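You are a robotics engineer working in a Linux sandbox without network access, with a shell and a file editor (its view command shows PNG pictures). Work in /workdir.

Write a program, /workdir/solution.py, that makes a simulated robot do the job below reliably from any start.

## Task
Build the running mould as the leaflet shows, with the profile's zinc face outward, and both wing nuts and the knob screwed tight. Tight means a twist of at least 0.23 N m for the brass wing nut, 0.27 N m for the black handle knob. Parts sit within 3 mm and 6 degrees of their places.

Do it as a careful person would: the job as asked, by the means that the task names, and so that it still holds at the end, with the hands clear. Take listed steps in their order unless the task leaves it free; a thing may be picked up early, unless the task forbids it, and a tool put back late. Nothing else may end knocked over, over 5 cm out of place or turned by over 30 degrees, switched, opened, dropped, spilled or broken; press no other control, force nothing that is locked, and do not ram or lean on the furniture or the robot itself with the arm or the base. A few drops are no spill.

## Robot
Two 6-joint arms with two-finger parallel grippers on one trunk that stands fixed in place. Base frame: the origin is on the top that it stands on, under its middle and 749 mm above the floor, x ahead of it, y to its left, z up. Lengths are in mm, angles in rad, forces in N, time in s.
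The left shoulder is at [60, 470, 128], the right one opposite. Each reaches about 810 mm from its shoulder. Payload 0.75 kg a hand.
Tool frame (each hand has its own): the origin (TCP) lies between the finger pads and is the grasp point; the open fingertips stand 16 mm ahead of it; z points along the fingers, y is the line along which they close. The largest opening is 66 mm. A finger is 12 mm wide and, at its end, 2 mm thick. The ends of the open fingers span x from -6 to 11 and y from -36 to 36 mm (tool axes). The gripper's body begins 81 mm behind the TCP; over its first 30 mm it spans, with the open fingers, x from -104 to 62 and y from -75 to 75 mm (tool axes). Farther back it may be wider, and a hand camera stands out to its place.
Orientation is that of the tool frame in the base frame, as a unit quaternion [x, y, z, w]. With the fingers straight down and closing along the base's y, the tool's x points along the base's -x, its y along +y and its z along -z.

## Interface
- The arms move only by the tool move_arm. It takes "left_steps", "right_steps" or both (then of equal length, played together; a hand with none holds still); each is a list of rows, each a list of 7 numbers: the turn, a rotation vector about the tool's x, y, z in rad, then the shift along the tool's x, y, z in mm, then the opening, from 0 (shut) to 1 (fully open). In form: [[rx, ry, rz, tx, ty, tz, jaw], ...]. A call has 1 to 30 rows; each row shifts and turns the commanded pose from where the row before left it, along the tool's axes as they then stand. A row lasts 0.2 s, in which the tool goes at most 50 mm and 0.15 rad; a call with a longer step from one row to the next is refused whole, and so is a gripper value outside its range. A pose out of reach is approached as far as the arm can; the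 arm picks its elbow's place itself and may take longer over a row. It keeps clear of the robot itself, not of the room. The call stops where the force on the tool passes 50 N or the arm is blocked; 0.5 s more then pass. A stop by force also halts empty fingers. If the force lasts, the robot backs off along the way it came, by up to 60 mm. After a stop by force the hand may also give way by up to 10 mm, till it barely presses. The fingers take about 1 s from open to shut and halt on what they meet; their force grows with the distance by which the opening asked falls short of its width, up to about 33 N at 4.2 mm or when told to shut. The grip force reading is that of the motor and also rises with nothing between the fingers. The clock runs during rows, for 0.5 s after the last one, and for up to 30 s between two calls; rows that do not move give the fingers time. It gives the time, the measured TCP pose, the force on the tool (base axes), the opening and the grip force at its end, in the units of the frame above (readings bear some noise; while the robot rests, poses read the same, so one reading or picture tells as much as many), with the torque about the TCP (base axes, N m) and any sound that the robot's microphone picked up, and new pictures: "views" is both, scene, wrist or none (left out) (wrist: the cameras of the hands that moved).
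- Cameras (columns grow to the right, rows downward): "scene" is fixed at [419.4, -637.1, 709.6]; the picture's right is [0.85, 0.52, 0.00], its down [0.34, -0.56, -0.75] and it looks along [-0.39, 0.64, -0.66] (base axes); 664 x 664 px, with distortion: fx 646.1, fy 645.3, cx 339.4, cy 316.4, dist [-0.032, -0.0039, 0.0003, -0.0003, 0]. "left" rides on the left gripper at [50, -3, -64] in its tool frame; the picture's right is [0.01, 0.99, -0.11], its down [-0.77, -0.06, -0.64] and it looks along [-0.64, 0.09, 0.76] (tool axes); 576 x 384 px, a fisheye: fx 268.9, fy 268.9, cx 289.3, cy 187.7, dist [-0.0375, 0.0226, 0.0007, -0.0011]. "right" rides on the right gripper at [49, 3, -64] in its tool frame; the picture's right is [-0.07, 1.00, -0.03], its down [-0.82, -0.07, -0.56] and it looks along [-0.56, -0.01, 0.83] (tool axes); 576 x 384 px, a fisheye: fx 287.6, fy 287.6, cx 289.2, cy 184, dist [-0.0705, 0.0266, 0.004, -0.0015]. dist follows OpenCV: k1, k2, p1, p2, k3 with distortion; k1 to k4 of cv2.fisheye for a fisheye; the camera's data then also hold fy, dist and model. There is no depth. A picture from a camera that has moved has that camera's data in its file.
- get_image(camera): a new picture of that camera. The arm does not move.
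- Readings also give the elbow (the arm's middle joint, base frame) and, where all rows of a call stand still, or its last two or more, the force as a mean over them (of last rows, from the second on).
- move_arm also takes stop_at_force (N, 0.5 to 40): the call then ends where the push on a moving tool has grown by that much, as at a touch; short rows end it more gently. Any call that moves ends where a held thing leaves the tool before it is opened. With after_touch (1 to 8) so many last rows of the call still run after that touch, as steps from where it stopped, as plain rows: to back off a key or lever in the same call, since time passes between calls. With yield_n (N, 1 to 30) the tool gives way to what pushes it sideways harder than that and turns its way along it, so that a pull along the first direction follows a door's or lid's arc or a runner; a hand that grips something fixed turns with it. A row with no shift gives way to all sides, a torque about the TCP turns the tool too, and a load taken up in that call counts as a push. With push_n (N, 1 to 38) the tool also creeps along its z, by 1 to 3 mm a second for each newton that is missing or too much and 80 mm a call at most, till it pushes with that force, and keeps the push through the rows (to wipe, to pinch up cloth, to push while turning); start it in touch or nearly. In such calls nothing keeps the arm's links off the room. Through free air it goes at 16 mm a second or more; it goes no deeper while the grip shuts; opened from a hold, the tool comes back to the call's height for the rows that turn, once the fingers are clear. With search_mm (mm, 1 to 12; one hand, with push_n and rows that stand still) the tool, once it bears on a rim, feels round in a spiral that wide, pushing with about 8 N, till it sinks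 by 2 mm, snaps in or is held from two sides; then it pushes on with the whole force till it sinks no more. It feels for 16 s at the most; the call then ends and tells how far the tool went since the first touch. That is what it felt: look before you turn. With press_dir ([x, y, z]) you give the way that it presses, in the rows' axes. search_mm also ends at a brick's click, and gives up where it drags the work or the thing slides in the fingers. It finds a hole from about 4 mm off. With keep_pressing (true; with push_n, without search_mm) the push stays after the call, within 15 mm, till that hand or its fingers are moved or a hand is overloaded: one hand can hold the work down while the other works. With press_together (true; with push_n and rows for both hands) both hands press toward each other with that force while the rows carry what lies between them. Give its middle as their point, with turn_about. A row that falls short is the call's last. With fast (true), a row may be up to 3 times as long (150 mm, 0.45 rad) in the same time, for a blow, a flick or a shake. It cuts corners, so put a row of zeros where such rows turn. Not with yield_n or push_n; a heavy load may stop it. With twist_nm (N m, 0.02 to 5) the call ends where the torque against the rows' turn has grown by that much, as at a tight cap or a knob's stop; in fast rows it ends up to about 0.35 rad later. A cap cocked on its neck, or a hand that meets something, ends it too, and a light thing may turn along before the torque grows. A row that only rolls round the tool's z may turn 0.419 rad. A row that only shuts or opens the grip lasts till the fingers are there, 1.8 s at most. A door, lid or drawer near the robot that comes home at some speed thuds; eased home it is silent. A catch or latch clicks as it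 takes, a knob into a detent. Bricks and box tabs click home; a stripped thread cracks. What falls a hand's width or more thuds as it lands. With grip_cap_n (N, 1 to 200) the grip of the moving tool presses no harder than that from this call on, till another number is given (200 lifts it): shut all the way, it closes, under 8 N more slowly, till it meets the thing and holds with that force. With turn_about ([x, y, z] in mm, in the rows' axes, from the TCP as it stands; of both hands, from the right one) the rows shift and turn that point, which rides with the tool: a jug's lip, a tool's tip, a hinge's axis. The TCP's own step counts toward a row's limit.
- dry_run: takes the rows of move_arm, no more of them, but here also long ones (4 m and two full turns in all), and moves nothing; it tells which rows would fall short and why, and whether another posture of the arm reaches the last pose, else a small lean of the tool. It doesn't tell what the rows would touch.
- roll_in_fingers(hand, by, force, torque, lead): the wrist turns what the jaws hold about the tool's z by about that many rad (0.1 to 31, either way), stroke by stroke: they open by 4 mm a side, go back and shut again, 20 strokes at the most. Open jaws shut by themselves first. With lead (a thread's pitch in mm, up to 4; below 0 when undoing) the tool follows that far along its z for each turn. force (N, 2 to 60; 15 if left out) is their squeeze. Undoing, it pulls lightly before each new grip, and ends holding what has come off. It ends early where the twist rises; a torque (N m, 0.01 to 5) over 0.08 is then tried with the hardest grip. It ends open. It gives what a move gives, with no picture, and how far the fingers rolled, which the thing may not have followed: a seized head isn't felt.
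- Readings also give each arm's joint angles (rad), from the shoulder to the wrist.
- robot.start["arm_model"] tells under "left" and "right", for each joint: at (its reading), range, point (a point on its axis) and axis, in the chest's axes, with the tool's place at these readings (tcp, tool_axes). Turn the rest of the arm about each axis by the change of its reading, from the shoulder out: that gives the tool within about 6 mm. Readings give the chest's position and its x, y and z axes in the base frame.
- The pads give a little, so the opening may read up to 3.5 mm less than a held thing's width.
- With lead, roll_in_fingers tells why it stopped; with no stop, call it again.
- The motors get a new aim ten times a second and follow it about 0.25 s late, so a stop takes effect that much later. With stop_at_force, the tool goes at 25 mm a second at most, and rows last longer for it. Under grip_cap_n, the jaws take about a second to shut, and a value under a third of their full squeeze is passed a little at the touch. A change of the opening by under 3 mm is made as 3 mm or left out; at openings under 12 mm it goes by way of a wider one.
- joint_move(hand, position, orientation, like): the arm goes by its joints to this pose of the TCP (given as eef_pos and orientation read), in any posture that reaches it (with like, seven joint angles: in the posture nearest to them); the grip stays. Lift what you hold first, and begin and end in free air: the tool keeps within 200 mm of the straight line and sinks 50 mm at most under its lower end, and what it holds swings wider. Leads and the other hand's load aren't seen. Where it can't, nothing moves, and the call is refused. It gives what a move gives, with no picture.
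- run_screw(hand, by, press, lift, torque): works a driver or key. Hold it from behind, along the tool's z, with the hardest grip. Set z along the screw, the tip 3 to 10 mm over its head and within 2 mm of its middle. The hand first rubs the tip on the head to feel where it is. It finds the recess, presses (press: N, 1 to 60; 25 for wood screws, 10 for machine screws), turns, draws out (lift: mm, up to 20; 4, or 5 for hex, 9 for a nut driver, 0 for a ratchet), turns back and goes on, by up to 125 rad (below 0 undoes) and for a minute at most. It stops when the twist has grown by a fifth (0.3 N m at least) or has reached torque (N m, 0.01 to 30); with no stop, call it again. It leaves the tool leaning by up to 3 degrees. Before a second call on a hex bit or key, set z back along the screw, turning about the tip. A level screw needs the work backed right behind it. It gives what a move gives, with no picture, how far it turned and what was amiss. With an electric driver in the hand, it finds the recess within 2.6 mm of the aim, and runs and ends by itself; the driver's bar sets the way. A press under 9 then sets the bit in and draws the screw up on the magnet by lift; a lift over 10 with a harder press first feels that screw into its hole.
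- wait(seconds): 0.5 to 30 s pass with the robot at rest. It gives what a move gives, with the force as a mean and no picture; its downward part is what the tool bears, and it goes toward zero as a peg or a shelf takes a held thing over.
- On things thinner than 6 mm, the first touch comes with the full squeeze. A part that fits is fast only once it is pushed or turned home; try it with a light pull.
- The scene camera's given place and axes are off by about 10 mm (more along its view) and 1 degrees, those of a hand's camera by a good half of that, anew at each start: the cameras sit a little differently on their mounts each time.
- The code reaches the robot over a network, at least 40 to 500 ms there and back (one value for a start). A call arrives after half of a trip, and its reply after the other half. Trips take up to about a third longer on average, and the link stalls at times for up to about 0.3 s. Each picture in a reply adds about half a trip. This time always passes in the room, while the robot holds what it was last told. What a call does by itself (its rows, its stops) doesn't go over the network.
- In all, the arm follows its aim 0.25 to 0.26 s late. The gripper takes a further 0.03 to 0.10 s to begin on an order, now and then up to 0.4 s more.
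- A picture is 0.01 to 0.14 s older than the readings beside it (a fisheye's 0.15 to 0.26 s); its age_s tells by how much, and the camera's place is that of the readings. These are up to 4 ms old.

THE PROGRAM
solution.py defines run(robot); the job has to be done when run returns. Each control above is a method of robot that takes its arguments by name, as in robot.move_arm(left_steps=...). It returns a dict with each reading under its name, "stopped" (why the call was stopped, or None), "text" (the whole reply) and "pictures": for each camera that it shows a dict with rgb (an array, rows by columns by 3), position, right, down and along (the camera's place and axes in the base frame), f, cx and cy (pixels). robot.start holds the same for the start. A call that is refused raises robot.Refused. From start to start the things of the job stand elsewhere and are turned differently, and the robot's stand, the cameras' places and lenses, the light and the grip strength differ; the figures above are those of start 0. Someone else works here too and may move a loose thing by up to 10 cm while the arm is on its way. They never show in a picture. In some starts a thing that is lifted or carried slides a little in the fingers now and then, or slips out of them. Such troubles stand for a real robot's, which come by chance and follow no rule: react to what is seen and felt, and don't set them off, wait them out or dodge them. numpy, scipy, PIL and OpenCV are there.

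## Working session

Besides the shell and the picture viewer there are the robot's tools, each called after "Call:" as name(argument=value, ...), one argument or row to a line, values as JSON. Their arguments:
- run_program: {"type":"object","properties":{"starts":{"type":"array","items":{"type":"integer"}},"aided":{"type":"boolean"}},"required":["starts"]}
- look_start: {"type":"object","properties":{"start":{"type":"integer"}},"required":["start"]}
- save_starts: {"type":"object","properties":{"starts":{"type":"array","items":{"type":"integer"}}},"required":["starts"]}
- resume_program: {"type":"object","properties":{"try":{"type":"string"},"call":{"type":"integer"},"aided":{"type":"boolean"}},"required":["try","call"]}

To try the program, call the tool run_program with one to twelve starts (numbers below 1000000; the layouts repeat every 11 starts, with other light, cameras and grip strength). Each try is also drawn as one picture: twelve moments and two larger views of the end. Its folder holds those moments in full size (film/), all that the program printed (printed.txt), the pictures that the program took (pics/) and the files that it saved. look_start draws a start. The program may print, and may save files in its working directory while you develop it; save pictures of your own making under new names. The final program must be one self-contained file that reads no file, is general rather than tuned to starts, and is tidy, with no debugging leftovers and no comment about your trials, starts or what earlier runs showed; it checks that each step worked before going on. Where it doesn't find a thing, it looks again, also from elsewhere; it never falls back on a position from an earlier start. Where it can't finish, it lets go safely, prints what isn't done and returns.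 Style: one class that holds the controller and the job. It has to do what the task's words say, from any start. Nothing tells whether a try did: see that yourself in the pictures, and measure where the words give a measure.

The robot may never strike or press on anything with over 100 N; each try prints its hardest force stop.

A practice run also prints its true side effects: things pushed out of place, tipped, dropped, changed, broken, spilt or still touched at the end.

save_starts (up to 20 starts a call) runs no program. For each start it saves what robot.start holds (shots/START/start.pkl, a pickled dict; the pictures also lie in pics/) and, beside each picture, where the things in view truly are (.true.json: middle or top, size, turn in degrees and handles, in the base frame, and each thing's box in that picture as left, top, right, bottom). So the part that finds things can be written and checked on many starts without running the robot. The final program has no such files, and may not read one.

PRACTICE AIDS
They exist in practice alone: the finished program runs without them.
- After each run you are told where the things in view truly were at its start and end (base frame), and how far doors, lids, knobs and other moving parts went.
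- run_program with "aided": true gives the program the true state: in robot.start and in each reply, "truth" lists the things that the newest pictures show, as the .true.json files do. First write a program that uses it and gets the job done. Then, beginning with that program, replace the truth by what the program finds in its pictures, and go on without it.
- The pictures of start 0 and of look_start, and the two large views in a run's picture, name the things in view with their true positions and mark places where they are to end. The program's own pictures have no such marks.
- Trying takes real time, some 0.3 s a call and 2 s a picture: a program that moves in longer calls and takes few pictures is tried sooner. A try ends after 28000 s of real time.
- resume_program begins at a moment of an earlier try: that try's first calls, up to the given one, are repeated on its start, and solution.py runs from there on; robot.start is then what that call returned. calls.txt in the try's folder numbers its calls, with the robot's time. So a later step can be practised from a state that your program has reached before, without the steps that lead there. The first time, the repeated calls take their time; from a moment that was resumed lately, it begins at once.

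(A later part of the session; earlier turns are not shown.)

```bash
cd /workdir && cat src/13_hand.py
```

```text
    # ------------------------------------------------------------ fine motion

    def line(self, arm, shift, pace):
        """Postures that lead straight on from where the tool is, each as far ahead as the joints' friction asks."""
        start, lead = self.tool(arm), -np.sign(shift[2]) * PITCH * arm.lead
        return [inverse(inv(arm.base) @ at(*point) @ start) + lead
                for point in np.linspace(0, shift, 2 + int(norm(shift) / pace))[1:]]

    def rise(self, arm, lift):
        self.play(arm, self.line(arm, lift * UP, 6))

    def withdraw(self, arm):
        """Raises a hand till it and its load are clear of what they were between."""
        ends = ((lift, self.posture(arm, at(z=lift) @ self.tool(arm))) for lift in range(45, 120, 15))
        self.rise(arm, next((lift for lift, q in ends if q is not None and self.clearance(arm, q) > 3), 45))

    def jaws(self, arm, opening):
        arm.opening = min(opening, OPEN)
        self.play(arm, [arm.q] * 4)

    def settle(self, arm, tool, keys, tolerance):
        """Comes down to a pose afresh until, for all the joints' friction, key points of the tool are over their places."""
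        goal = inverse(inv(arm.base) @ tool)
        back = inverse(inv(arm.base) @ at(z=12) @ tool) - SLACK
        lead = arm.lead
        for attempt in range(10):
            self.hop(arm, back + lead)
            self.hop(arm, goal + lead)
            miss = goal - self.joints(arm)
            off = carry(self.tool(arm), keys) - carry(tool, keys)
            self.note("settle", off[:, :2].ravel(), differ(self.tool(arm), tool)[2:] * (1, 1e3, 1e3, 1e3), self.push(arm))
            if norm(off[:, :2], axis=1).max() < tolerance * (1 + attempt / 8) and norm(miss) < 0.03 * tolerance * (1 + attempt / 8):
                arm.lead = lead
                return
            if self.push(arm) > 20:
                break
            lead = (lead + miss * max(0.4, 0.8 - attempt / 5)).clip(-0.04, 0.04)
        raise RuntimeError(f"the {arm.name} hand doesn't get to its place")

    def lower(self, arm, height, force):
        """Lowers the tool in short steps to a height, or till it pushes with this force; returns how far short it is."""
        top, idle = self.tool(arm)[2, 3], max(self.push(arm), 3 - 10 * arm.load)
        way, sunk, easy = self.line(arm, (min(height - top, 0) - 15) * UP, 0.5), 0, arm.q
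        while (short := self.tool(arm)[2, 3] - height) > 0.7 and (sunk := sunk + int(np.clip(2 * short, 3, 10))) < len(way):
            self.hop(arm, way[sunk - 1])
            self.note("lower", self.tool(arm)[:3, 3] - (0, 0, height), np.array(self.reply[arm.name + "_ft_force"]))
            if self.push(arm) < idle + 3:
                easy = arm.q
            elif self.push(arm) > idle + force:
                self.hop(arm, easy)
                break
        return self.tool(arm)[2, 3] - height

    def approach(self, arm, tool):
        """Travels to a little way over a pose."""
        for lift in (25, 15, 5):
            q = self.posture(arm, at(z=lift) @ tool)
            if q is not None and q[2] > 0.55:
                return self.travel(arm, q)
        raise RuntimeError(f"the {arm.name} arm can't reach its work")

    # ------------------------------------------------------------ handling

    def own_view(self, arm):
        """A view whose camera is taken as exact, so that things are placed as this hand will meet them."""
        view = self.look(arm)
        view.doubt = view.doubt / 100
        return view

    def sight(self, arm, parts):
        if not self.track([self.own_view(arm)], self.resting(parts, give=2)):
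            raise RuntimeError(f"the {parts[-1].name} isn't where it should be")

    def company(self, part):
        """A part, after those on which it stands."""
        spots = carry(part.pose, part.solid.spots)
        for hosts in (self.mould, self.named("block") if part.kind.foot else []):
            if any(distance_to(host, spots).min() < 3 for host in hosts):
                return hosts + [part] * (not among(part, hosts))
        return [part]

    def depth(self, part):
        """How far under a part's rim the fingertips hold it."""
        return self.scale * (part.kind.rim - part.kind.holds[0][2]) + part.kind.beyond

    def straddle(self, plan, parts, play=2 * SIDE_GAP):
        """Lowers the open fingers round a part that stands with these parts."""
        arm, part = plan.arm, plan.part
        clear = at(z=min(part.kind.hover, part.solid.high[2] - carry(plan.grasp, (0, 0, TIPS))[2] + 8))
        arm.opening = OPEN
        self.approach(arm, clear @ part.pose @ plan.grasp)
        for tolerance in (1.5, 0.6):
            self.sight(arm, parts)
            self.settle(arm, clear @ part.pose @ plan.grasp, [(0, 0, TIPS)], tolerance)
        self.jaws(arm, self.scale * part.kind.width + play)
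        if self.lower(arm, (part.pose @ plan.grasp)[2, 3], 6) > 4:
            raise RuntimeError(f"the fingers don't get round the {part.name}")

    def shut_on(self, arm, part):
        self.jaws(arm, 0)
        self.note("grip", self.gap(arm), self.scale * part.kind.width, self.reply[arm.name + "_grip_force"])
        if not -5 < self.gap(arm) - self.scale * part.kind.width < 2:
            raise RuntimeError(f"the fingers don't hold the {part.name}")

    def take(self, plan):
        """Picks a part up. One that slides down in the fingers is set back and taken deeper."""
        arm, part, parts = plan.arm, plan.part, self.company(plan.part)
        self.errand = plan
        self.park(self.other(arm))
        self.straddle(plan, parts)
        plan.home = part.pose
        for attempt in range(4):
            self.shut_on(arm, part)
            slid = differ(inv(self.tool(arm)) @ part.pose @ plan.grasp, at()) * (1, 0, 1, 0, 1, 0)
            arm.held, arm.grip, arm.load = part, nudge(at(), slid) @ inv(plan.grasp), part.kind.mass * self.scale**3
            self.withdraw(arm)
            self.check_grip(arm)
            sunk = (self.tool(arm) - part.pose @ plan.grasp)[2, 3]
            self.note("sunk", float(sunk))
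            if sunk < 7:
                return
            self.lower(arm, (plan.home @ plan.grasp)[2, 3] + sunk - 4, 5)
            part.pose = at(z=max(0, (self.tool(arm) - plan.home @ plan.grasp)[2, 3] - sunk)) @ plan.home
            self.jaws(arm, self.scale * part.kind.width + 1.5 * SIDE_GAP)
            arm.held, arm.load = None, 0.0
            self.lower(arm, (part.pose @ plan.grasp)[2, 3], 6)
        raise RuntimeError(f"the {part.name} keeps sliding in the fingers")

    def holding(self, arm):
        """Whether a part is still in the hand; it is taken to be where the hand is."""
        if arm.held:
            arm.held.pose = self.tool(arm) @ arm.grip
            if self.gap(arm) < 0.35 * arm.held.kind.width:
                arm.held, arm.load = None, 0.0
        return arm.held is not None

    def check_grip(self, arm):
        """Finds how the part lies in the fingers. The other hand helps with the plate, which its own sees edge on."""
        part, views = arm.held, []
        if part.name == "plate" and self.holding(arm) and self.post_watcher(arm):
            views.append(self.look(self.other(arm)))
            self.park(self.other(arm))
        views.append(self.own_view(arm))
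        if not self.holding(arm):
            raise RuntimeError(f"the {part.name} has slipped out of the fingers")
        trials = [(self.follow(views, self.gripped(arm, 0.02, sunk)) - 0.12 * (sunk > 0), part.pose)
                  for sunk in np.arange(0, self.depth(part), 5)]
        arm.grip = inv(self.tool(arm)) @ max(trials, key=first)[1]
        self.track(views, self.gripped(arm, 0.02))
        arm.grip = inv(self.tool(arm)) @ part.pose

    def let_go(self, arm):
        self.holding(arm)
        self.jaws(arm, self.gap(arm) + 2 * SIDE_GAP + 3)
        arm.held, arm.load = None, 0.0
        self.withdraw(arm)
        self.jaws(arm, OPEN)

    def put_down(self, arm, spot):
        part = arm.held
        self.approach(arm, at(z=12) @ spot @ inv(arm.grip))
        self.check_grip(arm)
        tool = spot @ inv(arm.grip)
        self.settle(arm, at(z=12 + 4 * part.kind.foot) @ tool, [(0, 0, TIPS)], 1.0)
        self.lower(arm, tool[2, 3] - 4, 6)
        self.let_go(arm)
        self.sight(arm, [part])

    def drag(self, plan):
        """Slides a part along the bench with the fingertips on its back."""
        arm, part = plan.arm, plan.part
        self.errand = plan
        self.park(self.other(arm))
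        self.straddle(plan, [part], OPEN)
        way = self.line(arm, (plan.seat - part.pose)[:3, 3] * (1, 1, 0), 5)
        self.play(arm, [arm.q] * (30 - len(way)) + way, push_n=7, press_dir=(-self.tool(arm)[2, :3]).tolist())
        self.note("dragged", self.tool(arm)[:3, 3], np.array(self.reply[arm.name + "_ft_force"]))
        part.pose = self.tool(arm) @ inv(plan.grasp)
        self.hop(arm, self.joints(arm))
        self.let_go(arm)
        self.sight(arm, [part])

    def post_watcher(self, arm):
        """Brings the other hand to where its camera best shows how the held part stands to the mould."""
        arm.held.pose = self.tool(arm) @ arm.grip
        watcher, poses = self.other(arm), [part.pose for part in self.parts]
        if watcher.opening < OPEN:
            self.jaws(watcher, OPEN)
        points = carry(arm.held.pose, self.scale * np.array(arm.held.kind.keys))
        arm.field = open_field(arm.lens, arm.mount, self.gap(arm))

        def uncertainty(q):
            bodies = [self.gripped(arm), self.resting(self.mould, give=2)]
            covariance = fit([self.imagine(arm, self.joints(arm)), self.imagine(watcher, q)], bodies, self.parts, (2,))[0]
            place(self.parts, poses)
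            rates = np.hstack([sign * body_rates(Record(points=points.repeat(3, 0), rates=np.tile(np.diag([1, 1, 0.5]), (len(points), 1))),
                                                 body.pivot) for sign, body in zip((1, -1), bodies)])
            return np.trace(rates @ covariance @ rates.T)

        postures = self.vantages(watcher, points.mean(0), (110, 200), (0.2, 0.9), 24)
        return self.visit(watcher, sorted(postures, key=uncertainty))

    def members(self):
        """The mould's parts, each as a body to fit about its seat."""
        return list(map(mounted, self.mould, [self.mould[0].pose] + [self.seat(step) for step in STEPS]))

    def measure(self, views, body):
        """Finds the mould, and a part in the hand or newly on the mould; returns whether the views show both."""
        bodies = [body, self.resting(self.mould, give=2)]
        if not all(self.track(views, body) for body in bodies):
            return False
        fit(views, bodies, self.parts, (3, 2))
        fit(views, bodies[:1] + self.members(), self.parts, (2, 2))
        return True

    def turn_to(self, step, pose):
        """Of the turns that leave a step's part as it was, the one that brings its seat nearest to a pose."""
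        return min(KINDS[step.kind].alike, key=lambda turn: abs(wrap(yaw_of(self.seat(step)) + turn - yaw_of(pose))))

    def offsets(self, step, part):
        """How far a part's key points are from their places in the mould."""
        keys = self.scale * np.array(part.kind.keys)
        return carry(inv(self.seat(step)) @ part.pose @ at(yaw=-self.turn_to(step, part.pose)), keys) - keys

    def insert(self, step, plan):
        """Lowers the held part onto its seat, and looks at each entry whether it has gone in."""
        arm, part, entries = plan.arm, plan.part, self.scale * np.array(step.entries)
        keys, aim = self.scale * np.array(part.kind.keys), np.array([0, step.aside])
        turn = self.turn_to(step, plan.seat)

        def tool(lift):
            return self.seat(step) @ at(*aim, lift, turn) @ inv(arm.grip)

        def offsets():
            views = [self.own_view(arm), self.look(self.other(arm))]
            if not (self.holding(arm) and self.measure(views, self.gripped(arm))):
                raise RuntimeError(f"the {step.name} doesn't show over the mould")
            arm.grip = inv(self.tool(arm)) @ part.pose
            self.note("off", self.offsets(step, part), differ(part.pose, self.seat(step) @ at(yaw=turn))[3:] * 1e3)
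            return self.offsets(step, part)

        def sinks(lift, under):
            self.lower(arm, tool(lift)[2, 3], 8)
            return offsets()[:, 2].max() < under

        self.approach(arm, tool(entries[0] + 8))
        self.settle(arm, tool(entries[0] + 12), carry(arm.grip, keys), 1.5)
        for attempt in range(6):
            if attempt % 2 == 0:
                self.post_watcher(arm)
            for _ in range(5):
                if norm(offsets()[:, :2] - aim, axis=1).max() < 0.6:
                    break
                self.settle(arm, tool(entries[0] + 6), carry(arm.grip, keys), 0.45)
            if all(sinks(entry - 8, entry - 2.5) for entry in entries) and (step.twist or sinks(step.release or -2, step.release + 8)):
                return
            off = self.offsets(step, part)
            aim = aim - 0.3 * (off[:, :2].mean(0) - (0, step.aside)).clip(-1.5, 1.5)
            self.rise(arm, entries[0] + 12 - off[:, 2].min())
        raise RuntimeError(f"the {step.name} doesn't go in")

    def drop_to_rest(self, step, part, views):
        """Finds a part between where it was let go and its seat; returns whether the views show it."""
        seat = self.seat(step) @ at(yaw=self.turn_to(step, part.pose))
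        trials, off = [], differ(part.pose, seat)
        for share in np.linspace(0, 1, 2 + int(abs(off[2]) / 8)):
            part.pose = nudge(seat, share * off)
            trials.append((self.follow(views, mounted(part, part.pose, 2)) - 0.1 * share, part.pose))
        part.pose = max(trials, key=first)[1]
        return self.measure(views, mounted(part, part.pose, 2))

    def in_place(self, step, part, loose=True):
        """Whether a part is on its seat or, if it is yet to be screwed down, on its stud."""
        off, height = self.offsets(step, part), self.scale * step.entries[0] - 1 if loose and step.twist else 2.7
        return norm(off[:, :2], axis=1).max() < 6 and abs(off[:, 2]).max() < height

    def confirm(self, arm, step, part, loose=True):
        """Whether a part that a hand has just left sits right: seen from where the hands are, or else from all round."""
        def sits(views):
            return self.drop_to_rest(step, part, views) and self.in_place(step, part, loose)

        return sits([self.own_view(arm), self.look(self.other(arm))]) or sits(self.close_up(part))

    def press(self, plan):
        """Pushes a part that has stuck on its way down with the shut fingertips."""
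        arm, tool = plan.arm, at(z=self.depth(plan.part) + 12) @ plan.part.pose @ plan.grasp
        self.park(self.other(arm))
        self.approach(arm, tool)
        self.jaws(arm, 0)
        self.settle(arm, tool, [(0, 0, TIPS)], 1.0)
        self.lower(arm, tool[2, 3] - 50, 14)
        self.let_go(arm)

    # ------------------------------------------------------------ screwing

    def tighten(self, arm, end, idle, twist):
        """Turns on with the hardest grip, a little at a time; returns whether the part bore well over this twist."""
        self.jaws(arm, 0)
        borne = [0, 0]
        while arm.q[5] < end and min(borne[-2:]) < 1.8 * twist and borne[-1] < 3 * twist:
            self.roll(arm, arm.q[5] + (0.012 if len(borne) < 6 else 0.03), 0.05)
            borne.append(self.twist(arm) - idle)
        self.note("tight", self.gap(arm), float(idle), np.array(borne) * 10, self.tool(self.other(arm))[:3, 3])
        return np.mean(borne[-2:]) > 1.6 * twist

    def run_down(self, arm, part, start, twist):
        """Turns a part stroke by stroke, each from the same posture, till it is tight; returns whether it is."""
        self.jaws(arm, OPEN - 10)
        self.roll(arm, arm.q[5] + 0.1, 0.05)
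        idle, stops = [self.twist(arm)], 0
        while len(idle) < 30 and stops < 4:
            self.jaws(arm, self.scale * part.kind.width + part.kind.fork)
            if self.roll(arm, start[5] + STROKE, 0.12, twist_nm=0.2):
                self.note("stroke", self.tool(arm)[:3, 3] - (arm.base @ forward(start))[:3, 3], self.gap(arm), self.twist(arm), np.array(self.reply[arm.name + "_ft_force"]), self.tool(self.other(arm))[:3, 3], self.reply["t"])
                idle.append(self.twist(arm))
            elif self.tighten(arm, start[5] + STROKE + 0.2, np.median(idle), twist):
                return True
            else:
                stops += 1
            self.jaws(arm, OPEN - 10)
            self.roll(arm, start[5], 0.39)
            arm.q = arm.q + 0.5 * (start - self.joints(arm)) * (1 - ROLL)
        return False

    def engage(self, step, part):
        """Has one hand hold the mould and sets the other round a part on its stud; returns it and its strokes' start."""
        plan = self.plan_screwing(step, part)
        if plan is None:
            raise RuntimeError(f"the hands have no room to screw the {step.name}")
        arm, start = plan.arm, self.seat(step) @ plan.start
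        self.note("screwing", arm.name, plan.cost, carry(inv(self.mould[0].pose), (plan.hold.part.pose @ plan.hold.grasp)[:3, 3]), np.degrees(np.arccos(-plan.hold.grasp[2, 2])))
        ahead = (yaw_of(start) - yaw_of(part.pose)) % np.pi * (part.name == "nut")
        fork = Record(arm=arm, part=part, grasp=inv(part.pose) @ start @ at(yaw=ahead))
        self.park(arm)
        self.straddle(plan.hold, self.mould + [part])
        self.shut_on(plan.hold.arm, plan.hold.part)
        self.straddle(fork, self.mould + [part])
        self.hop(arm, self.joints(arm))
        return arm, inverse(inv(arm.base) @ self.seat(step) @ plan.start)

    def disengage(self, arm, step, part, lag):
        """Takes both hands off the mould; the turned part trails its hand by the lag."""
        part.pose = at(*self.seat(step)[:3, 3], yaw_of(self.tool(arm)) + lag)
        self.jaws(arm, OPEN - 20)
        self.let_go(arm)
        self.let_go(self.other(arm))

    def screw(self, step, part):
        arm, start = self.engage(step, part)
        tight = self.run_down(arm, part, start, step.twist)
        self.disengage(arm, step, part, 0.5)
        part.pose = at(z=6) @ part.pose
        if not (self.confirm(arm, step, part, loose=False) and tight):
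            raise RuntimeError(f"the {step.name} isn't screwed tight")

    def ease(self, step, part):
        """Undoes a tight part by about half a turn."""
        arm, start = self.engage(step, part)
        for angle in (arm.q[5], start[5] + STROKE):
            self.jaws(arm, OPEN - 10)
            self.roll(arm, angle, 0.39)
            self.jaws(arm, 0)
            self.roll(arm, start[5], 0.12, twist_nm=1)
        self.disengage(arm, step, part, -0.5)

    def skew(self, nut):
        """How far the low brace's outer hole stands to the side of where a square mould has it."""
        slipper, stock, _, _, brace, _ = self.mould
        views = self.overlook(middle(stock), (200, 260))
        if not self.track(views, self.resting(self.mould + [nut], give=2)):
            raise RuntimeError("the mould isn't where it should be")
        fit(views, self.members(), self.parts)
        fit(views, self.members(), self.parts, (2, 2))
        self.note("skew", carry(inv(slipper.pose) @ brace.pose, self.scale * np.array(brace.kind.keys))[:, :2], carry(inv(slipper.pose) @ stock.pose, (165 * self.scale, 0, 0)))
        return max(carry(inv(slipper.pose) @ brace.pose, self.scale * np.array(brace.kind.keys)), key=first)[1]

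    def square_up(self, nut):
        """Swings the stock square to the slipper, by shutting the jaws on its stud just past where that belongs."""
        slipper, stock = self.mould[:2]
        for attempt in range(3):
            skew = self.skew(nut)
            if abs(skew) < 0.8 or not (plan := self.plan_slide(stock, STOCK_STUD, [stock.pose])):
                return
            plan.grasp = inv(stock.pose) @ slipper.pose @ at(y=-1.5 * np.sign(skew)) @ plan.grasp
            self.park(self.other(plan.arm))
            self.straddle(plan, self.mould + [nut], SIDE_GAP)
            self.jaws(plan.arm, 0)
            self.note("stud", self.gap(plan.arm), carry(inv(slipper.pose), self.tool(plan.arm)[:3, 3]))
            self.let_go(plan.arm)

    def lock_square(self, step, nut):
        """Screws the first nut tight, which fixes the stock's angle; it is eased again while that is out of square."""
        for attempt in range(4):
            self.square_up(nut)
            self.screw(step, nut)
            if attempt == 3 or abs(self.skew(nut)) < 1.4 + 0.15 * attempt:
                return
            self.ease(step, nut)
```

```bash
cd /workdir && cat src/14_build.py src/10_motion.py src/99_run.py; cat dev/h.py
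```

```text
    # ------------------------------------------------------------ the build

    def set_up(self):
        for arm in self.arms:
            self.hop(arm, arm.q)
        views = self.survey()
        if not self.calibrate(views):
            raise RuntimeError("the bench's grain doesn't show")
        self.take_stock(views)

    def shift(self, plan):
        """Moves a part to another place on the bench."""
        if plan is None:
            raise RuntimeError("no hand can move a part that has to be moved")
        self.take(plan)
        self.put_down(plan.arm, plan.seat)

    def lay_slipper(self):
        site, slipper = self.choose_site(), self.named("slipper")[0]
        for part in filter(self.in_the_way, self.parts):
            self.shift(self.plan_aside(part))
        if site is not slipper.pose:
            self.shift(self.plan(slipper, [site]))
        self.mould = [slipper]
        self.stake_out(slipper.pose)

    def fetch(self, step):
        """Picks up a part for a step, if need be after moving it to where a hand can take it to its seat."""
        parts = self.named(step.kind)
        for attempt in range(3):
            if plan := cheapest(self.plan_step(step, part) for part in parts):
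                return self.take(plan)
            if plan := cheapest(self.plan_drag(part, step) for part in parts if part.name == "brace"):
                self.drag(plan)
            else:
                self.shift(cheapest(self.plan_aside(part, step) for part in parts))
        raise RuntimeError(f"the {step.name} is out of reach")

    def set_on(self, step):
        """Brings a part to a step's seat and leaves it there."""
        if not any(arm.held for arm in self.arms):
            self.fetch(step)
        plan = self.errand
        self.insert(step, plan)
        self.let_go(plan.arm)
        if self.confirm(plan.arm, step, plan.part):
            return plan.part
        if not step.twist and abs(self.offsets(step, plan.part)[:, :2]).max() < 4:
            self.press(plan)
        raise RuntimeError(f"the {step.name} didn't sit right")

    def mount(self, step):
        there = [part for part in self.named(step.kind) if self.in_place(step, part)]
        part = there[0] if there else self.set_on(step)
        if step.twist and self.mould[-1].name == "brace":
            self.lock_square(step, part)
        elif step.twist:
            self.screw(step, part)
        self.mould.append(part)

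    def advance(self):
        """Does the next piece of the job."""
        if len(self.parts) < len(KIT):
            self.set_up()
        elif not self.mould:
            self.lay_slipper()
        else:
            self.mount(STEPS[len(self.mould) - 1])
        self.errand = None

    # ------------------------------------------------------------ mishaps

    def free_hands(self):
        for arm in self.arms:
            arm.mishaps.append(self.tool(arm))
            held = self.holding(arm)
            self.hop(arm, self.joints(arm))
            if held:
                self.withdraw(arm)
            elif arm.opening < OPEN or self.clearance(arm, arm.q) < MARGIN:
                self.let_go(arm)
        self.stand_back()

    def put_back(self):
        if self.errand and self.errand.arm.held:
            self.put_down(self.errand.arm, self.errand.home)

    def lay_down(self):
        for arm in filter(self.holding, self.arms):
            self.lower(arm, self.bench + TIPS, 8)
            self.let_go(arm)

    def retrieve(self, part):
        """Looks where the mould is, and where a part has got to that is in no hand."""
        parts = self.company(part)
        if among(parts[0], self.mould):
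            self.relocate(parts)
            if self.drop_to_rest(STEPS[len(self.mould) - 1], part, self.close_up(part)):
                return
        elif self.mould:
            self.relocate(self.mould)
        for name in ("block", "pin", "plate") if part.kind.foot else ():
            for thing in self.named(name):
                self.relocate([thing])
        if not part.kind.foot:
            self.relocate([part])

    def recover(self):
        """Gets from a mishap to where the present piece of the job can be begun again."""
        self.free_hands()
        plan = self.errand
        if plan and plan.arm.held and plan.home[2, 3] < self.bench + 2.5 and not plan.part.kind.foot:
            self.put_back()
        if plan and plan.arm.held:
            self.relocate(self.mould)
            self.check_grip(plan.arm)
        elif plan:
            self.retrieve(plan.part)
            self.mould = self.mould if len(self.mould) > 1 else []

    def build(self):
        """Does the job piece by piece, and lets go safely if one keeps failing."""
        faults, mishaps = (RuntimeError, ValueError, self.robot.Refused), 0
        while len(self.mould) <= len(STEPS) and mishaps < 8:
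            try:
                if mishaps:
                    self.recover()
                self.advance()
                mishaps = 0
            except faults as fault:
                print(f"Mishap: {fault}.")
                self.note("MISHAP", fault)
                mishaps += 1
        for action in [self.free_hands, self.put_back, self.lay_down] * bool(mishaps) + [self.stand_back] * 2:
            with suppress(*faults):
                action()
        undone = (["slipper"] + [step.name for step in STEPS])[len(self.mould):]
        print(f"Not done: {', '.join(undone)}." if undone else "The running mould is built and screwed tight.")

class MouldBuilder:
    """The controller of both arms, and the job."""

    def __init__(self, robot):
        self.robot, self.reply = robot, robot.start
        self.arms = [self.new_arm("left", 1), self.new_arm("right", -1)]
        self.fixtures = [Record(solid=ARM_BASE, pose=arm.shoulder) for arm in self.arms]
        self.parts, self.mould, self.site, self.held_off, self.errand = [], [], [], {}, None
        self.bench, self.bench_edges, self.scale = 0.0, None, 1.0

    def new_arm(self, name, side):
        shoulder = at(60, 470 * side, 128)
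        arm = Record(name=name, shoulder=shoulder, base=shoulder, mirror=np.array([-side, 1, 1, -side, 1, -side]),
                     errors=np.zeros((4, 6)), lead=SLACK / 4, opening=OPEN, held=None, grip=None, load=0.0, mishaps=[])
        arm.aim = self.reading(arm)
        arm.q = self.joints(arm)
        arm.lens, arm.field = self.reply["pictures"][name], None
        arm.bracket = arm.mount = inv(arm.aim) @ camera_pose(arm.lens)
        return arm

    # ------------------------------------------------------------ readings

    def other(self, arm):
        return self.arms[arm is self.arms[0]]

    def nearest(self, point):
        return min(self.arms, key=lambda arm: norm(arm.base[:3, 3] - point))

    def reading(self, arm):
        turn = Rotation.from_quat(self.reply[arm.name + "_orientation"]).as_matrix()
        return rigid(turn, self.reply[arm.name + "_eef_pos"])

    def joints(self, arm):
        return true_joints(arm.errors, inverse(inv(arm.shoulder) @ self.reading(arm)), arm.load)

    def tool(self, arm):
        return arm.base @ forward(self.joints(arm))

    def gap(self, arm):
        return self.reply[arm.name + "_finger_gap"]

    def push(self, arm):
        return self.reply[arm.name + "_ft_force"][2]

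    def twist(self, arm):
        return -self.reading(arm)[:3, 2] @ self.reply[arm.name + "_ft_torque"]

    # ------------------------------------------------------------ planning

    def posture(self, arm, tool):
        """Joint angles that bring the tool to a pose, or None."""
        q = inverse(inv(arm.base) @ tool)
        return q if self.allowed(arm, q) else None

    def allowed(self, arm, q):
        within = all(np.all((LOW < angles) & (angles < HIGH)) for angles in (q, q - arm.errors[0]))
        return within and (rot(1, q[1]) @ UPPER_ARM)[0] + FOREARM * np.sin(q[1] + q[2]) > 95

    def balls(self, arm, q, gap=None):
        balls = arm_balls(q, max(self.gap(arm), arm.opening) if gap is None else gap)
        balls[:, :3] = carry(arm.base, balls[:, :3])
        return balls

    def room(self, balls, skip=(), others=MAST_BALLS):
        """Least distance of the balls from other balls and from all things but those to skip."""
        room = min(60, apart(balls, others))
        for thing in self.fixtures + self.parts:
            local = (balls[:, :3] - thing.pose[:3, 3]) @ thing.pose[:3, :3]
            near = balls[np.maximum(thing.solid.low - local, local - thing.solid.high).max(1) - balls[:, 3] < room]
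            if len(near) and not among(thing, skip):
                room = min(room, (distance_to(thing, near[:, :3]) - near[:, 3]).min())
        return room

    def clearance(self, arm, q):
        """Least distance of an arm and its load from everything else."""
        balls, other = self.balls(arm, q), self.other(arm)
        balls, upper_arm = balls[:-4], balls[-4:]
        if arm.held:
            balls = np.vstack([cloud(arm.held.solid, arm.base @ forward(q) @ arm.grip), balls])
        others = np.vstack([MAST_BALLS, self.balls(other, other.q) + (0, 0, 0, 15)])
        return min(apart(balls[:-6], upper_arm), (balls[:, 2] - balls[:, 3]).min() - self.bench,
                   self.room(balls, [arm.held], others))

    def route(self, arm, goal):
        """Postures that lead to the goal with room to spare, or None."""
        ends = [(q, self.clearance(arm, q) - 1) for q in (arm.q, goal)]

        def free(a, b):
            shares = np.linspace(0, 1, 3 + int(stride(b - a) / 15))
            for q in a + (b - a) * RANDOM.permutation(shares)[:, None]:
                if self.clearance(arm, q) < min(MARGIN, *(room + 0.08 * stride(q - end) for end, room in ends)):
                    return False
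            return True

        if free(arm.q, goal):
            return [goal]
        trees = [[[arm.q]], [[goal]]]
        for attempt in range(900):
            own, others = trees[attempt % 2], trees[1 - attempt % 2]
            way = own[RANDOM.integers(len(own)) * (attempt > 160)]
            raised = inverse(at(z=RANDOM.uniform(20, min(60 + 2 * attempt, 300)) / len(way)**2) @ forward(way[-1]))
            way = way + [raised + RANDOM.normal(size=6) * min(0.004 * attempt, 0.4) * (1, 1, 1, 1, 1, 2)]
            if self.allowed(arm, way[-1]) and free(*way[-2:]):
                for partner in others[:1] + sorted(others[1:], key=lambda other: stride(other[-1] - way[-1]))[:5]:
                    if free(way[-1], partner[-1]):
                        return (partner + way[::-1] if attempt % 2 else way + partner[::-1])[1:]
                own.append(way)
        return None

    # ------------------------------------------------------------ motion

    def command(self, arm, q):
        """The pose to ask for, so that the joints come to rest at q."""
        return arm.shoulder @ forward(q - arm.errors[0] - (arm.errors[1] + SAG) * weight_torque(q, arm.load))

    def rows(self, arm, aims):
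        steps = [differ(inv(a) @ b, np.eye(4)) for a, b in zip([arm.aim] + aims, aims)]
        return [[*step[3:].tolist(), *step[:3].tolist(), arm.opening / OPEN] for step in steps]

    def send(self, arm, rows, **options):
        self.reply = self.robot.move_arm(**{arm.name + "_steps": rows}, **options)
        return self.reply["stopped"]

    def hindered(self, arm):
        """Whether the last call was stopped, other than by the empty fingers coming free of a part."""
        stopped = self.reply["stopped"]
        return bool(stopped and (arm.held or "left the tool" not in stopped))

    def play(self, arm, postures, **options):
        """Runs one row for each posture; returns whether the arm got through."""
        while postures:
            aims = [self.command(arm, q) for q in postures[:30]]
            last = len(aims) - 1
            if self.send(arm, self.rows(arm, aims), **options):
                last = np.argmin([stride(q - arm.lead - self.joints(arm)) for q in postures[:30]])
            arm.q, arm.aim, postures = postures[last], aims[last], postures[last + 1:]
            if self.hindered(arm):
                return False
        return True

    def roll(self, arm, goal, pace, **options):
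        """Turns the last joint to an angle; returns whether it got there."""
        for attempt in range(3):
            angle = float(goal - arm.q[5])
            count = min(30, int(abs(angle) / pace) + 1)
            stopped = self.send(arm, [[0, 0, angle / count, 0, 0, 0, arm.opening / OPEN]] * count, **options)
            if stopped:
                angle = self.joints(arm)[5] - arm.q[5]
            arm.q, arm.aim = arm.q + angle * ROLL, arm.aim @ at(yaw=angle)
            if not stopped or self.hindered(arm):
                break
        return not stopped

    def sweep(self, arm, a, b):
        """Rows from one posture to another that begin and end gently."""
        tools = [forward(q) for q in np.linspace(a, b, 9)]
        steps = np.array([differ(one, two) for one, two in zip(tools, tools[1:])])
        count = 8 * max(norm(steps[:, :3], axis=1).max() / (22 if arm.held else 34), norm(steps[:, 3:], axis=1).max() / 0.135)
        pace = np.r_[0.3, 0.7, np.ones(max(0, int(count) - 1)), 0.7, 0.3]
        return list(a + (b - a) * (pace.cumsum() / pace.sum())[:, None])

    def glide(self, arm, postures):
        rows = []
        for a, b in zip([arm.q] + postures, postures):
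            rows += self.sweep(arm, a, b) + [b] if stride(b - a) > 0 else [b]
        if not self.play(arm, rows):
            raise RuntimeError(f"the {arm.name} arm was stopped on its way")
        self.hop(arm, arm.q)

    def travel(self, arm, goal):
        route = self.route(arm, goal)
        if route is None:
            raise RuntimeError(f"the {arm.name} arm finds no free way")
        self.glide(arm, route)

    def hop(self, arm, q):
        """A short move by the joints, which also rids the commanded pose of the errors that rows have added up."""
        aim = self.command(arm, q)
        try:
            self.reply = self.robot.joint_move(hand=arm.name, position=aim[:3, 3].tolist(),
                                               orientation=Rotation.from_matrix(aim[:3, :3]).as_quat().tolist(),
                                               like=self.reply[arm.name + "_joint angles"])
            arm.q, arm.aim = q, aim
        except self.robot.Refused:
            self.play(arm, self.sweep(arm, arm.q, q))
        if self.hindered(arm):
            raise RuntimeError(f"the {arm.name} arm was stopped")

    def park(self, arm):
        if stride(arm.q - PARKED * arm.mirror) > 0:
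            self.travel(arm, PARKED * arm.mirror)

    def stand_back(self):
        for arm in sorted(self.arms, key=lambda arm: -self.tool(arm)[2, 3]):
            if not arm.held:
                self.park(arm)


def run(robot):
    MouldBuilder(robot).build()
import glob,pickle,time,os,sys
exec(compile(''.join(open(f).read() for f in sorted(glob.glob('/workdir/src/*.py'))),'/workdir/dev/all.py','exec'))
open('/workdir/dev/all.py','w').write(''.join(open(f).read() for f in sorted(glob.glob('/workdir/src/*.py'))))
from common import tile
from lay import things
from PIL import Image
def raw(f):
    d,V=pickle.load(open(f,'rb'));m=MouldBuilder.__new__(MouldBuilder);m.__dict__=d;return m,V
def load(s): return raw(f'/workdir/dev/cal{s}.pkl')
def truth(s):
    out=[]
    for t in things(s):
        k=[k for k in list(SHAPES)+['leaflet'] if t['name'].endswith(k)][0];out.append((k,at(*t['centre'][:2],t['foot_top_z'][0],np.radians(t['yaw'])),t['size']))
    sc=[z[0]/268 for k,p,z in out if k=='stock'][0]
    return [(k,p@at(-92.5*sc,7*sc) if k=='stock' else p) for k,p,z in out],sc
exec(open('/workdir/dev/dbg.py').read())
MouldBuilder.note=lambda m,*a:None
def snap(run,n):
    f=sorted(glob.glob(f'/workdir/runs/{run}/v_{n}_*.pkl'),key=os.path.getmtime)[0];m,V=raw(f)
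    for v in V: prepare(v)
    for p in m.parts: p.kind=KINDS[p.name];p.solid=resized(SHAPES[p.name],m.scale)
    return m,V,f.split('_')[-1][:-4]
```

```bash
cd /workdir && cp -r src src_ctx7; cat dev/dbg.py; cat dev/site_.py; cat dev.sh build.sh; cat dev/r1.py; cat dev/log.py
```

```text
"""development hooks: logging, overlays, checkpoints.  exec'd after the sources."""
import pickle as _pk, time as _time, os as _os
from PIL import Image as _Image
np.set_printoptions(precision=2, suppress=True, linewidth=200)
DEG=np.array([1,1,1,57.3,57.3,57.3])
def draw(v,parts,k=2,show=None):
    im=cv2.resize((255*(v.lens['rgb']/255)**.7*(.7+.3*v.mask[...,None])).astype(np.uint8),None,fx=k,fy=k,interpolation=cv2.INTER_CUBIC)
    for e in outlines([v],show or parts,parts):
        for p in ((e.pixels+.5)*k-.5).round().astype(int): im[p[1],p[0]]=(0,255,255)
    return im
def slim(v): return Record(**{k:x for k,x in vars(v).items() if k not in('tone','slope','edges','mask')})
class Spy:
    def __init__(s,r,n=0): s.r=r;s.n=n;s.Refused=r.Refused;s.start=r.start;s.truth=None
    def __getattr__(s,k):
        def f(**a):
            s.n+=1
            try: r=getattr(s.r,k)(**a)
            except s.Refused as e: print('   refused',s.n,k,str(e)[:200],file=open('log.txt','a'));raise
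            s.truth=r.get('truth',s.truth)
            if r.get('stopped') and 'as much as was asked' not in r['stopped']: print('   !',s.n,k,r['stopped'][:200],file=open('log.txt','a'))
            extra=[l for l in r['text'].split('\n') if not l.startswith(('t:','left','right','chest','stopped','truth','stops so far'))]
            if extra and k not in('get_image','dry_run'): print('   ?',s.n,k,' | '.join(extra)[:300],file=open('log.txt','a'))
            return r
        return f
def hook(name,after):
    f=getattr(MouldBuilder,name)
    def g(self,*a,**k):
        r=f(self,*a,**k);after(self,r,*a,**k);return r
    setattr(MouldBuilder,name,g)
def xyzt(T): return np.r_[T[:3,3],np.degrees(yaw_of(T))].round(1)
def ckpt(m,tag):
    d=dict(m.__dict__,robot=None,views=None);_pk.dump((d,m.robot.n),open(f'ck_{m.robot.n}.pkl','wb'));m.note('== checkpoint',tag,'t',m.reply['t'],'cpu %.0f'%_time.process_time())
def restore(robot,f):
    d,n=_pk.load(open(f,'rb'));m=MouldBuilder.__new__(MouldBuilder);m.__dict__=d;m.robot=Spy(robot,n) if robot else None
    m.__dict__.setdefault('held_off',{})
    for p in m.parts: p.kind=KINDS[p.name];p.solid=resized(SHAPES[p.name],m.scale)
    return m
from h import *
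W=np.full((3*230,4*340,3),255,np.uint8)
hook('rehearse',lambda m,r,s,l:m.C.append(r if r<l else 99))
for s in map(int,sys.argv[1:]):
    m,_=raw(f'found{s}.pkl');m.site=[];m.C=[];m.held_off={};m.meets_base=lambda arm,q:norm(forward(q)[:2,3])<170;t=time.time()
    for p in m.parts: p.kind=KINDS[p.name]
    try: S=m.choose_site()
    except RuntimeError as e: print(s,e);continue
    way=[p for p in m.parts if m.in_the_way(p)];print(s,'%.0fs'%(time.time()-t),len(m.C),'%.1f'%min(m.C),np.argmin(m.C),xyzt(S),end=' ')
    o=np.array([170+340*(s%4),150+230*(s//4)]);px=lambda p:(o-.4*np.array(p)[...,1::-1]).astype(np.int32)
    def dr(t,c):
        for b in t.solid.boxes: cv2.polylines(W,[cv2.convexHull(px(carry(t.pose,box(*b.T))))],True,c)
    for t in m.parts: dr(t,(0,0,0))
    for t in m.site: dr(t,(0,160,0))
    g=level_grid((-250,-400),(450,400),0,5).reshape(-1,3);g=px(g[abs(m.on_bench(g))<3]).clip(0,(1359,689));W[g[:,1],g[:,0]]=(255,0,255);cv2.circle(W,px([0,0,0]),21,(0,0,255));cv2.putText(W,str(s),o+[-160,-125],0,.8,(0,0,0))
    def show(pl,mark=''): print('%s%s:%s%.1f/%d'%(mark,pl.part.name,pl.arm.name[0],pl.cost,round(np.degrees(np.arccos(-pl.grasp[2,2])))),end=' ');pl.part.pose=pl.seat;mark and dr(pl.part,(255,0,0))
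    try:
      for p in way: show(m.plan_aside(p),'*')
      m.mould=m.named('slipper');m.mould[0].pose=S
      for st in STEPS:
        pl=cheapest(m.plan_step(st,p) for p in m.named(st.kind))
        if not pl: p=m.named(st.kind)[0];show(m.plan_aside(p,st),'**');pl=m.plan_step(st,p)
        show(pl)
        if st.twist: q=m.plan_screwing(st,pl.part);print('(%s%.1f)'%(q.arm.name[0],q.cost),end=' ')
        m.mould.append(pl.part)
    except AttributeError: print('NONE',end='')
    print(flush=True)
Image.fromarray(W).save('a%s.png'%sys.argv[1])
#!/bin/sh
# dev.sh body.py : sources + hooks + a dev run()
cd /workdir && cat src/*.py dev/dbg.py dev/log.py "$1" > solution.py && python3 -c "import ast;ast.parse(open('solution.py').read())"
#!/bin/sh
cd /workdir && cat src/*.py | grep -v '^ *self\.note(' > solution.py && python3 -c "import ast;ast.parse(open('solution.py').read())" && ! grep -n 'note(' solution.py
def run(robot):
    m=MouldBuilder(Spy(robot))
    try: m.build()
    except Exception:
        import traceback;t=traceback.format_exc();print(t.splitlines()[-1]);open('err.txt','a').write(t)
        ckpt(m,'failed')
    import resource;m.note('rss',resource.getrusage(0).ru_maxrss//1024)
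"""logging hooks for dev runs"""
def _fmt(x):
    if isinstance(x,np.ndarray): return '['+' '.join('%.1f'%v for v in x.ravel())+']'
    return '%.2f'%x if isinstance(x,float) else str(x)
def _note(m,*a):
    print(' ',getattr(m.robot,'n',0),*map(_fmt,a),file=open('log.txt','a'))
    if a[0]=='MISHAP':
        import traceback;print(m.robot.n,traceback.format_exc(),file=open('err.txt','a'));ckpt(m,'mishap')
MouldBuilder.note=_note
_snapped=set()
def _snap(m,views,tag,show=None):
    n=getattr(m.robot,'n',0)
    if n in _snapped: return
    _snapped.add(n)
    _pk.dump((dict(m.__dict__,robot=None,views=None,reply={k:x for k,x in m.reply.items() if k!='pictures'}),[slim(v) for v in views]),open(f'v_{n}_{tag}.pkl','wb'))
_follow=MouldBuilder.follow
def _f(m,views,body,*a,**k):
    p=body.parts[0].pose
    if len(views)<5: _snap(m,views,body.parts[0].name)
    r=_follow(m,views,body,*a,**k)
    if len(views)<5: m.note('follow',body.parts[0].name,len(views),float(r),body.step*DEG)
    return r
MouldBuilder.follow=_f
hook('find',lambda m,r,p,*a:m.note('find',p[0].name,r,xyzt(p[0].pose)))
hook('drop_to_rest',lambda m,r,st,p,V:m.note('rest',r,len(V),m.offsets(st,p)))
hook('relocate',lambda m,r,p:m.note('relocated',p[0].name,xyzt(p[0].pose)))
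hook('calibrate',lambda m,r,V:m.note('bench',m.bench))
hook('take_stock',lambda m,r,V:m.note('scale',float(m.scale)))
hook('choose_site',lambda m,r:m.note('site',xyzt(r)))
hook('take',lambda m,r,pl:m.note('take',pl.part.name,r,pl.arm.name,'tilt',np.degrees(np.arccos(-pl.grasp[2,2])),pl.cost))
hook('post_watcher',lambda m,r,arm:m.note('watcher',r,(inv(m.tool(arm))@m.tool(m.other(arm))@m.other(arm).mount)[:3,3]))
hook('set_up',lambda m,r:ckpt(m,'set_up'))
hook('lay_slipper',lambda m,r:ckpt(m,'slipper'))
hook('insert',lambda m,r,st,pl:ckpt(m,'inserted '+st.name))
hook('mount',lambda m,r,st:ckpt(m,st.name))
hook('drag',lambda m,r,pl:m.note('drag',r,xyzt(pl.seat),xyzt(pl.part.pose),pl.grasp[:3,3]))
_screw=MouldBuilder.screw
def _s(m,*a): ckpt(m,'before screw');return _screw(m,*a)
MouldBuilder.screw=_s
_seen={}
def _truth(m,r,arm):
    for t in getattr(m.robot,'truth',None) or []:
        v=np.array(t['centre']+[t['tilt']]);L=_seen.setdefault(t['name'].split()[-1],[])
        if not any(abs(v-w).max()<4 for w in L[-(2 if t['name'][-3:] in('nut','ace') else 1)*2:]):
            L.append(v);m.note('TRUE',t['name'].split()[-1],t['centre'],'yaw',t['yaw'],'tilt',t['tilt'])
hook('look',_truth)
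```

```bash
cd /workdir && cat src/11_sight.py
```

```text
    # ------------------------------------------------------------ sight

    def imagine(self, arm, q):
        """The view from a posture, without its picture."""
        other = self.other(arm)
        balls = np.vstack([MAST_BALLS, self.balls(arm, q)[-10:], self.balls(other, self.joints(other))[-19:]])
        return Record(arm=arm, lens=arm.lens, mask=arm.field, slope=None, gap=self.gap(arm),
                      T=arm.base @ forward(q) @ arm.mount, doubt=np.repeat([0.5, 0.0015], 3), balls=balls,
                      screens=self.fixtures + fingers(self.tool(other), self.gap(other)))

    def look(self, arm):
        self.reply = self.robot.wait(seconds=0.5)
        arm.lens = self.robot.get_image(camera=arm.name)["pictures"][arm.name]
        view = self.imagine(arm, true_joints(arm.errors, joint_readings(arm, arm.lens), arm.load))
        prepare(view)
        return view

    def vantages(self, arm, target, distance, rise, count):
        """Free postures from which a hand's camera faces a target, within these distances and elevations."""
        arm.field = open_field(arm.lens, arm.mount, self.gap(arm))
        found = []
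        for attempt in range(4000):
            along = rot(2, RANDOM.uniform(0, 2 * np.pi)) @ rot(1, RANDOM.uniform(*rise))[:, 0]
            right = unit(np.cross(along, UP))
            turn = np.column_stack([right, np.cross(along, right), along]) @ rot(2, RANDOM.uniform(0, 2 * np.pi))
            eye = target - along * (RANDOM.uniform(*distance) + attempt / 40)
            q = self.posture(arm, rigid(turn @ rot(0, -0.25), eye) @ inv(arm.mount))
            if q is not None and q[2] > 0.6 and abs(q[3]) < 1.7 and self.clearance(arm, q) > MARGIN + 8:
                found.append(q)
                if len(found) == count:
                    break
        return found

    def visit(self, arm, postures):
        """Goes to the first of the postures to which there is a way."""
        for q in postures[:4]:
            route = self.route(arm, q)
            if route:
                self.glide(arm, route)
                return True
        return False

    def resting(self, parts, shift=2.0, turn=0.015, give=1.0):
        """Parts that stand on the bench together, as a body to fit."""
        base = parts[0]
        foot = self.bench + self.scale * base.kind.foot
        level = at(*base.pose[:2, 3], foot, yaw_of(base.pose)) @ inv(base.pose)
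        place(parts, [level @ part.pose for part in parts])
        lean = 0.02 if base.kind.foot else 0.0015 * give
        turn *= 12 if base.name == "nut" else 1
        return Record(parts=parts, pivot=at(*middle(base)[:2], foot, yaw_of(base.pose)), step=np.zeros(6),
                      spread=np.array([shift, shift, 0.5 * give, lean, lean, turn]), loose=np.array([1, 1, 0, 0, 0, 1]))

    def gripped(self, arm, swing=0.05, sunk=0.0):
        """The part in a hand, as a body to fit: it may slide and swing between the pads."""
        arm.held.pose = at(z=-sunk) @ self.tool(arm) @ arm.grip
        spread = np.array([2, 0.5, 2, 0.015, swing, 0.15 if arm.held.name == "nut" else 0.015])
        return Record(parts=[arm.held], pivot=self.tool(arm) @ PADS, step=np.zeros(6), spread=spread,
                      loose=np.array([0.5, 0, 0.5, 0, 1, 0]))

    def follow(self, views, body):
        """Fits a body near where it is believed to be; returns how well the pictures bear that out."""
        start, results = [part.pose for part in body.parts], []
        for smears in ((), (3, 1.5, 1)):
            place(body.parts, start)
            hunt(views, body, self.parts, smears)
            fit(views, [body], self.parts)
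            results.append((support(views, body.parts, self.parts), [part.pose for part in body.parts], body.step))
        merit, poses, body.step = max(results, key=first)
        place(body.parts, poses)
        return merit

    def track(self, views, body):
        """Follows a body, seeking ever more widely till it is well borne out; returns whether it was found."""
        start, spread, least = [part.pose for part in body.parts], body.spread, body.parts[0].kind.least
        results = [(0.75 * least, start, np.zeros(6))]
        for width in (1, 3, 3, 7, 7):
            body.spread = spread * width**body.loose
            results.append((self.follow(views, body) - 0.02 * (width - 1), [part.pose for part in body.parts], body.step))
            place(body.parts, start)
            if results[-1][0] > 1.4 * least:
                break
        _, poses, body.step = max(results, key=lambda result: result[0])
        place(body.parts, poses)
        return poses is not start

    def guesses(self, parts, views, low, high):
        """Lists of poses at which the first of these parts may stand, the likeliest first."""
        part = parts[0]
        foot = self.bench + self.scale * part.kind.foot
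        if part.name == "plate":
            block = self.named("block")[0]
            yield [block.pose @ at(x * self.scale, 0, 0, turn) for x in (-15, 15) for turn in HALF_TURNS]
            return
        rivals = self.fixtures + [other for other in self.parts if not among(other, parts) and not other.kind.foot
                                  and not (part.kind.foot and other.name == "block")]
        for poses in sightings(views, part.solid, self.scale * part.kind.rim, foot, low, high, part.kind.guesses):
            centre = middle(Record(solid=part.solid, pose=poses[0]))
            if norm(centre[:2]) > 45 and all(distance_to(thing, centre[None]) > 4 for thing in rivals):
                yield poses

    def find(self, parts, views, low=(-230, -460), high=(410, 460)):
        """Seeks parts that stand together in a rectangle of the bench; returns whether they are there."""
        best, least = (-1, [part.pose for part in parts]), parts[0].kind.least
        for poses in islice(self.guesses(parts, views, low, high), 6):
            near = sorted(views, key=lambda view: norm(view.T[:2, 3] - poses[0][:2, 3]))[:12]
            for pose in poses:
                place(parts, [pose @ inv(parts[0].pose) @ part.pose for part in parts])
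                best = max(best, (self.follow(near, self.resting(parts)), [part.pose for part in parts]), key=first)
            if best[0] > 1.4 * least:
                break
        place(parts, best[1])
        return best[0] > least

    def gauge(self, views):
        """Finds the size of the parts, roughly, by a brace."""
        brace, trials = new_part("brace", 1), []
        for (pose,) in list(islice(self.guesses([brace], views, (-230, -460), (410, 460)), 2)):
            for scale in np.arange(0.88, 1.13, 0.02):
                brace = new_part("brace", scale, pose)
                body = self.resting([brace])
                body.spread[0] = 8
                hunt(views, body, [])
                trials.append((support(views, [brace], []), scale))
        self.scale = max(trials, default=(0, 1.0))[1]

    def overlook(self, target, distance=(260, 320), rise=(1.05, 1.5)):
        """Views of a place from several sides, taken by the nearest free hand."""
        arm = min(self.arms, key=lambda arm: (arm.held is not None, norm(arm.base[:3, 3] - target)))
        if not self.other(arm).held:
            self.park(self.other(arm))
        views = []
        for _ in range(4):
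            postures = self.vantages(arm, target, distance, rise, 12)
            postures.sort(key=lambda q: -min((norm((arm.base @ forward(q) @ arm.mount - view.T)[:3, 3]) for view in views), default=0))
            if self.visit(arm, postures):
                views.append(self.look(arm))
        return views

    def close_up(self, part):
        return self.overlook(middle(part), (130, 200), (0.5, 1.1))

    def relocate(self, parts):
        """Looks for parts that may have been moved together: where they were, round that place, all over the bench."""
        centre = middle(parts[0])[:2]
        views = self.overlook(np.r_[centre, 30])
        if not (self.follow(views, self.resting(parts)) > 1.2 * parts[0].kind.least
                or self.find(parts, views, centre - 270, centre + 270) or self.find(parts, self.survey())):
            raise RuntimeError(f"the {parts[0].name} is nowhere to be seen")

    def survey(self):
        views = []
        for arm in [arm for arm in self.arms if not arm.held]:
            self.stand_back()
            for q in SURVEY * arm.mirror:
                if self.clearance(arm, q) > 10 and self.visit(arm, [q]):
                    views.append(self.look(arm))
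                    views[-1].bracket = inv(self.reading(arm)) @ camera_pose(arm.lens)
        self.stand_back()
        return views

    def calibrate(self, views):
        """Finds the arms' errors, the bench and the leaflet; returns whether the bench's grain sufficed."""
        for arm in self.arms:
            seats = [differ(view.bracket, arm.bracket) for view in views if view.arm is arm]
            arm.bracket = nudge(arm.bracket, np.median(seats, 0))
        self.bench, marks = adjust(self.arms, views)
        if len(marks) < 500:
            return False
        self.bench_edges = ConvexHull(marks).equations
        for arm in self.arms:
            arm.q = self.joints(arm)
        for view in views:
            prepare(view)
            view.doubt = np.repeat([0.1, 0.0003], 3)
        self.fixtures[2:] = [Record(solid=LEAFLET, pose=leaflet_foot(views, self.bench) @ LEAFLET_LEAN)]
        return True

    def take_stock(self, views):
        """Finds all parts and their size."""
        self.parts = []
        self.gauge(views)
        for name in KIT:
            part = new_part(name, self.scale)
            if not self.find([part], views):
                self.relocate([part])
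            self.parts.append(part)
        large = [part for part in self.parts if part.name in ("brace", "slipper", "stock")]
        self.scale *= fit(views, [self.resting([part]) for part in large], self.parts, resize=True)[1]
        for part in self.parts:
            part.solid = resized(SHAPES[part.name], self.scale)
        fit(views, [self.resting([part]) for part in self.parts], self.parts)

    def named(self, name):
        return [part for part in self.parts if part.name == name and not among(part, self.mould)]
```

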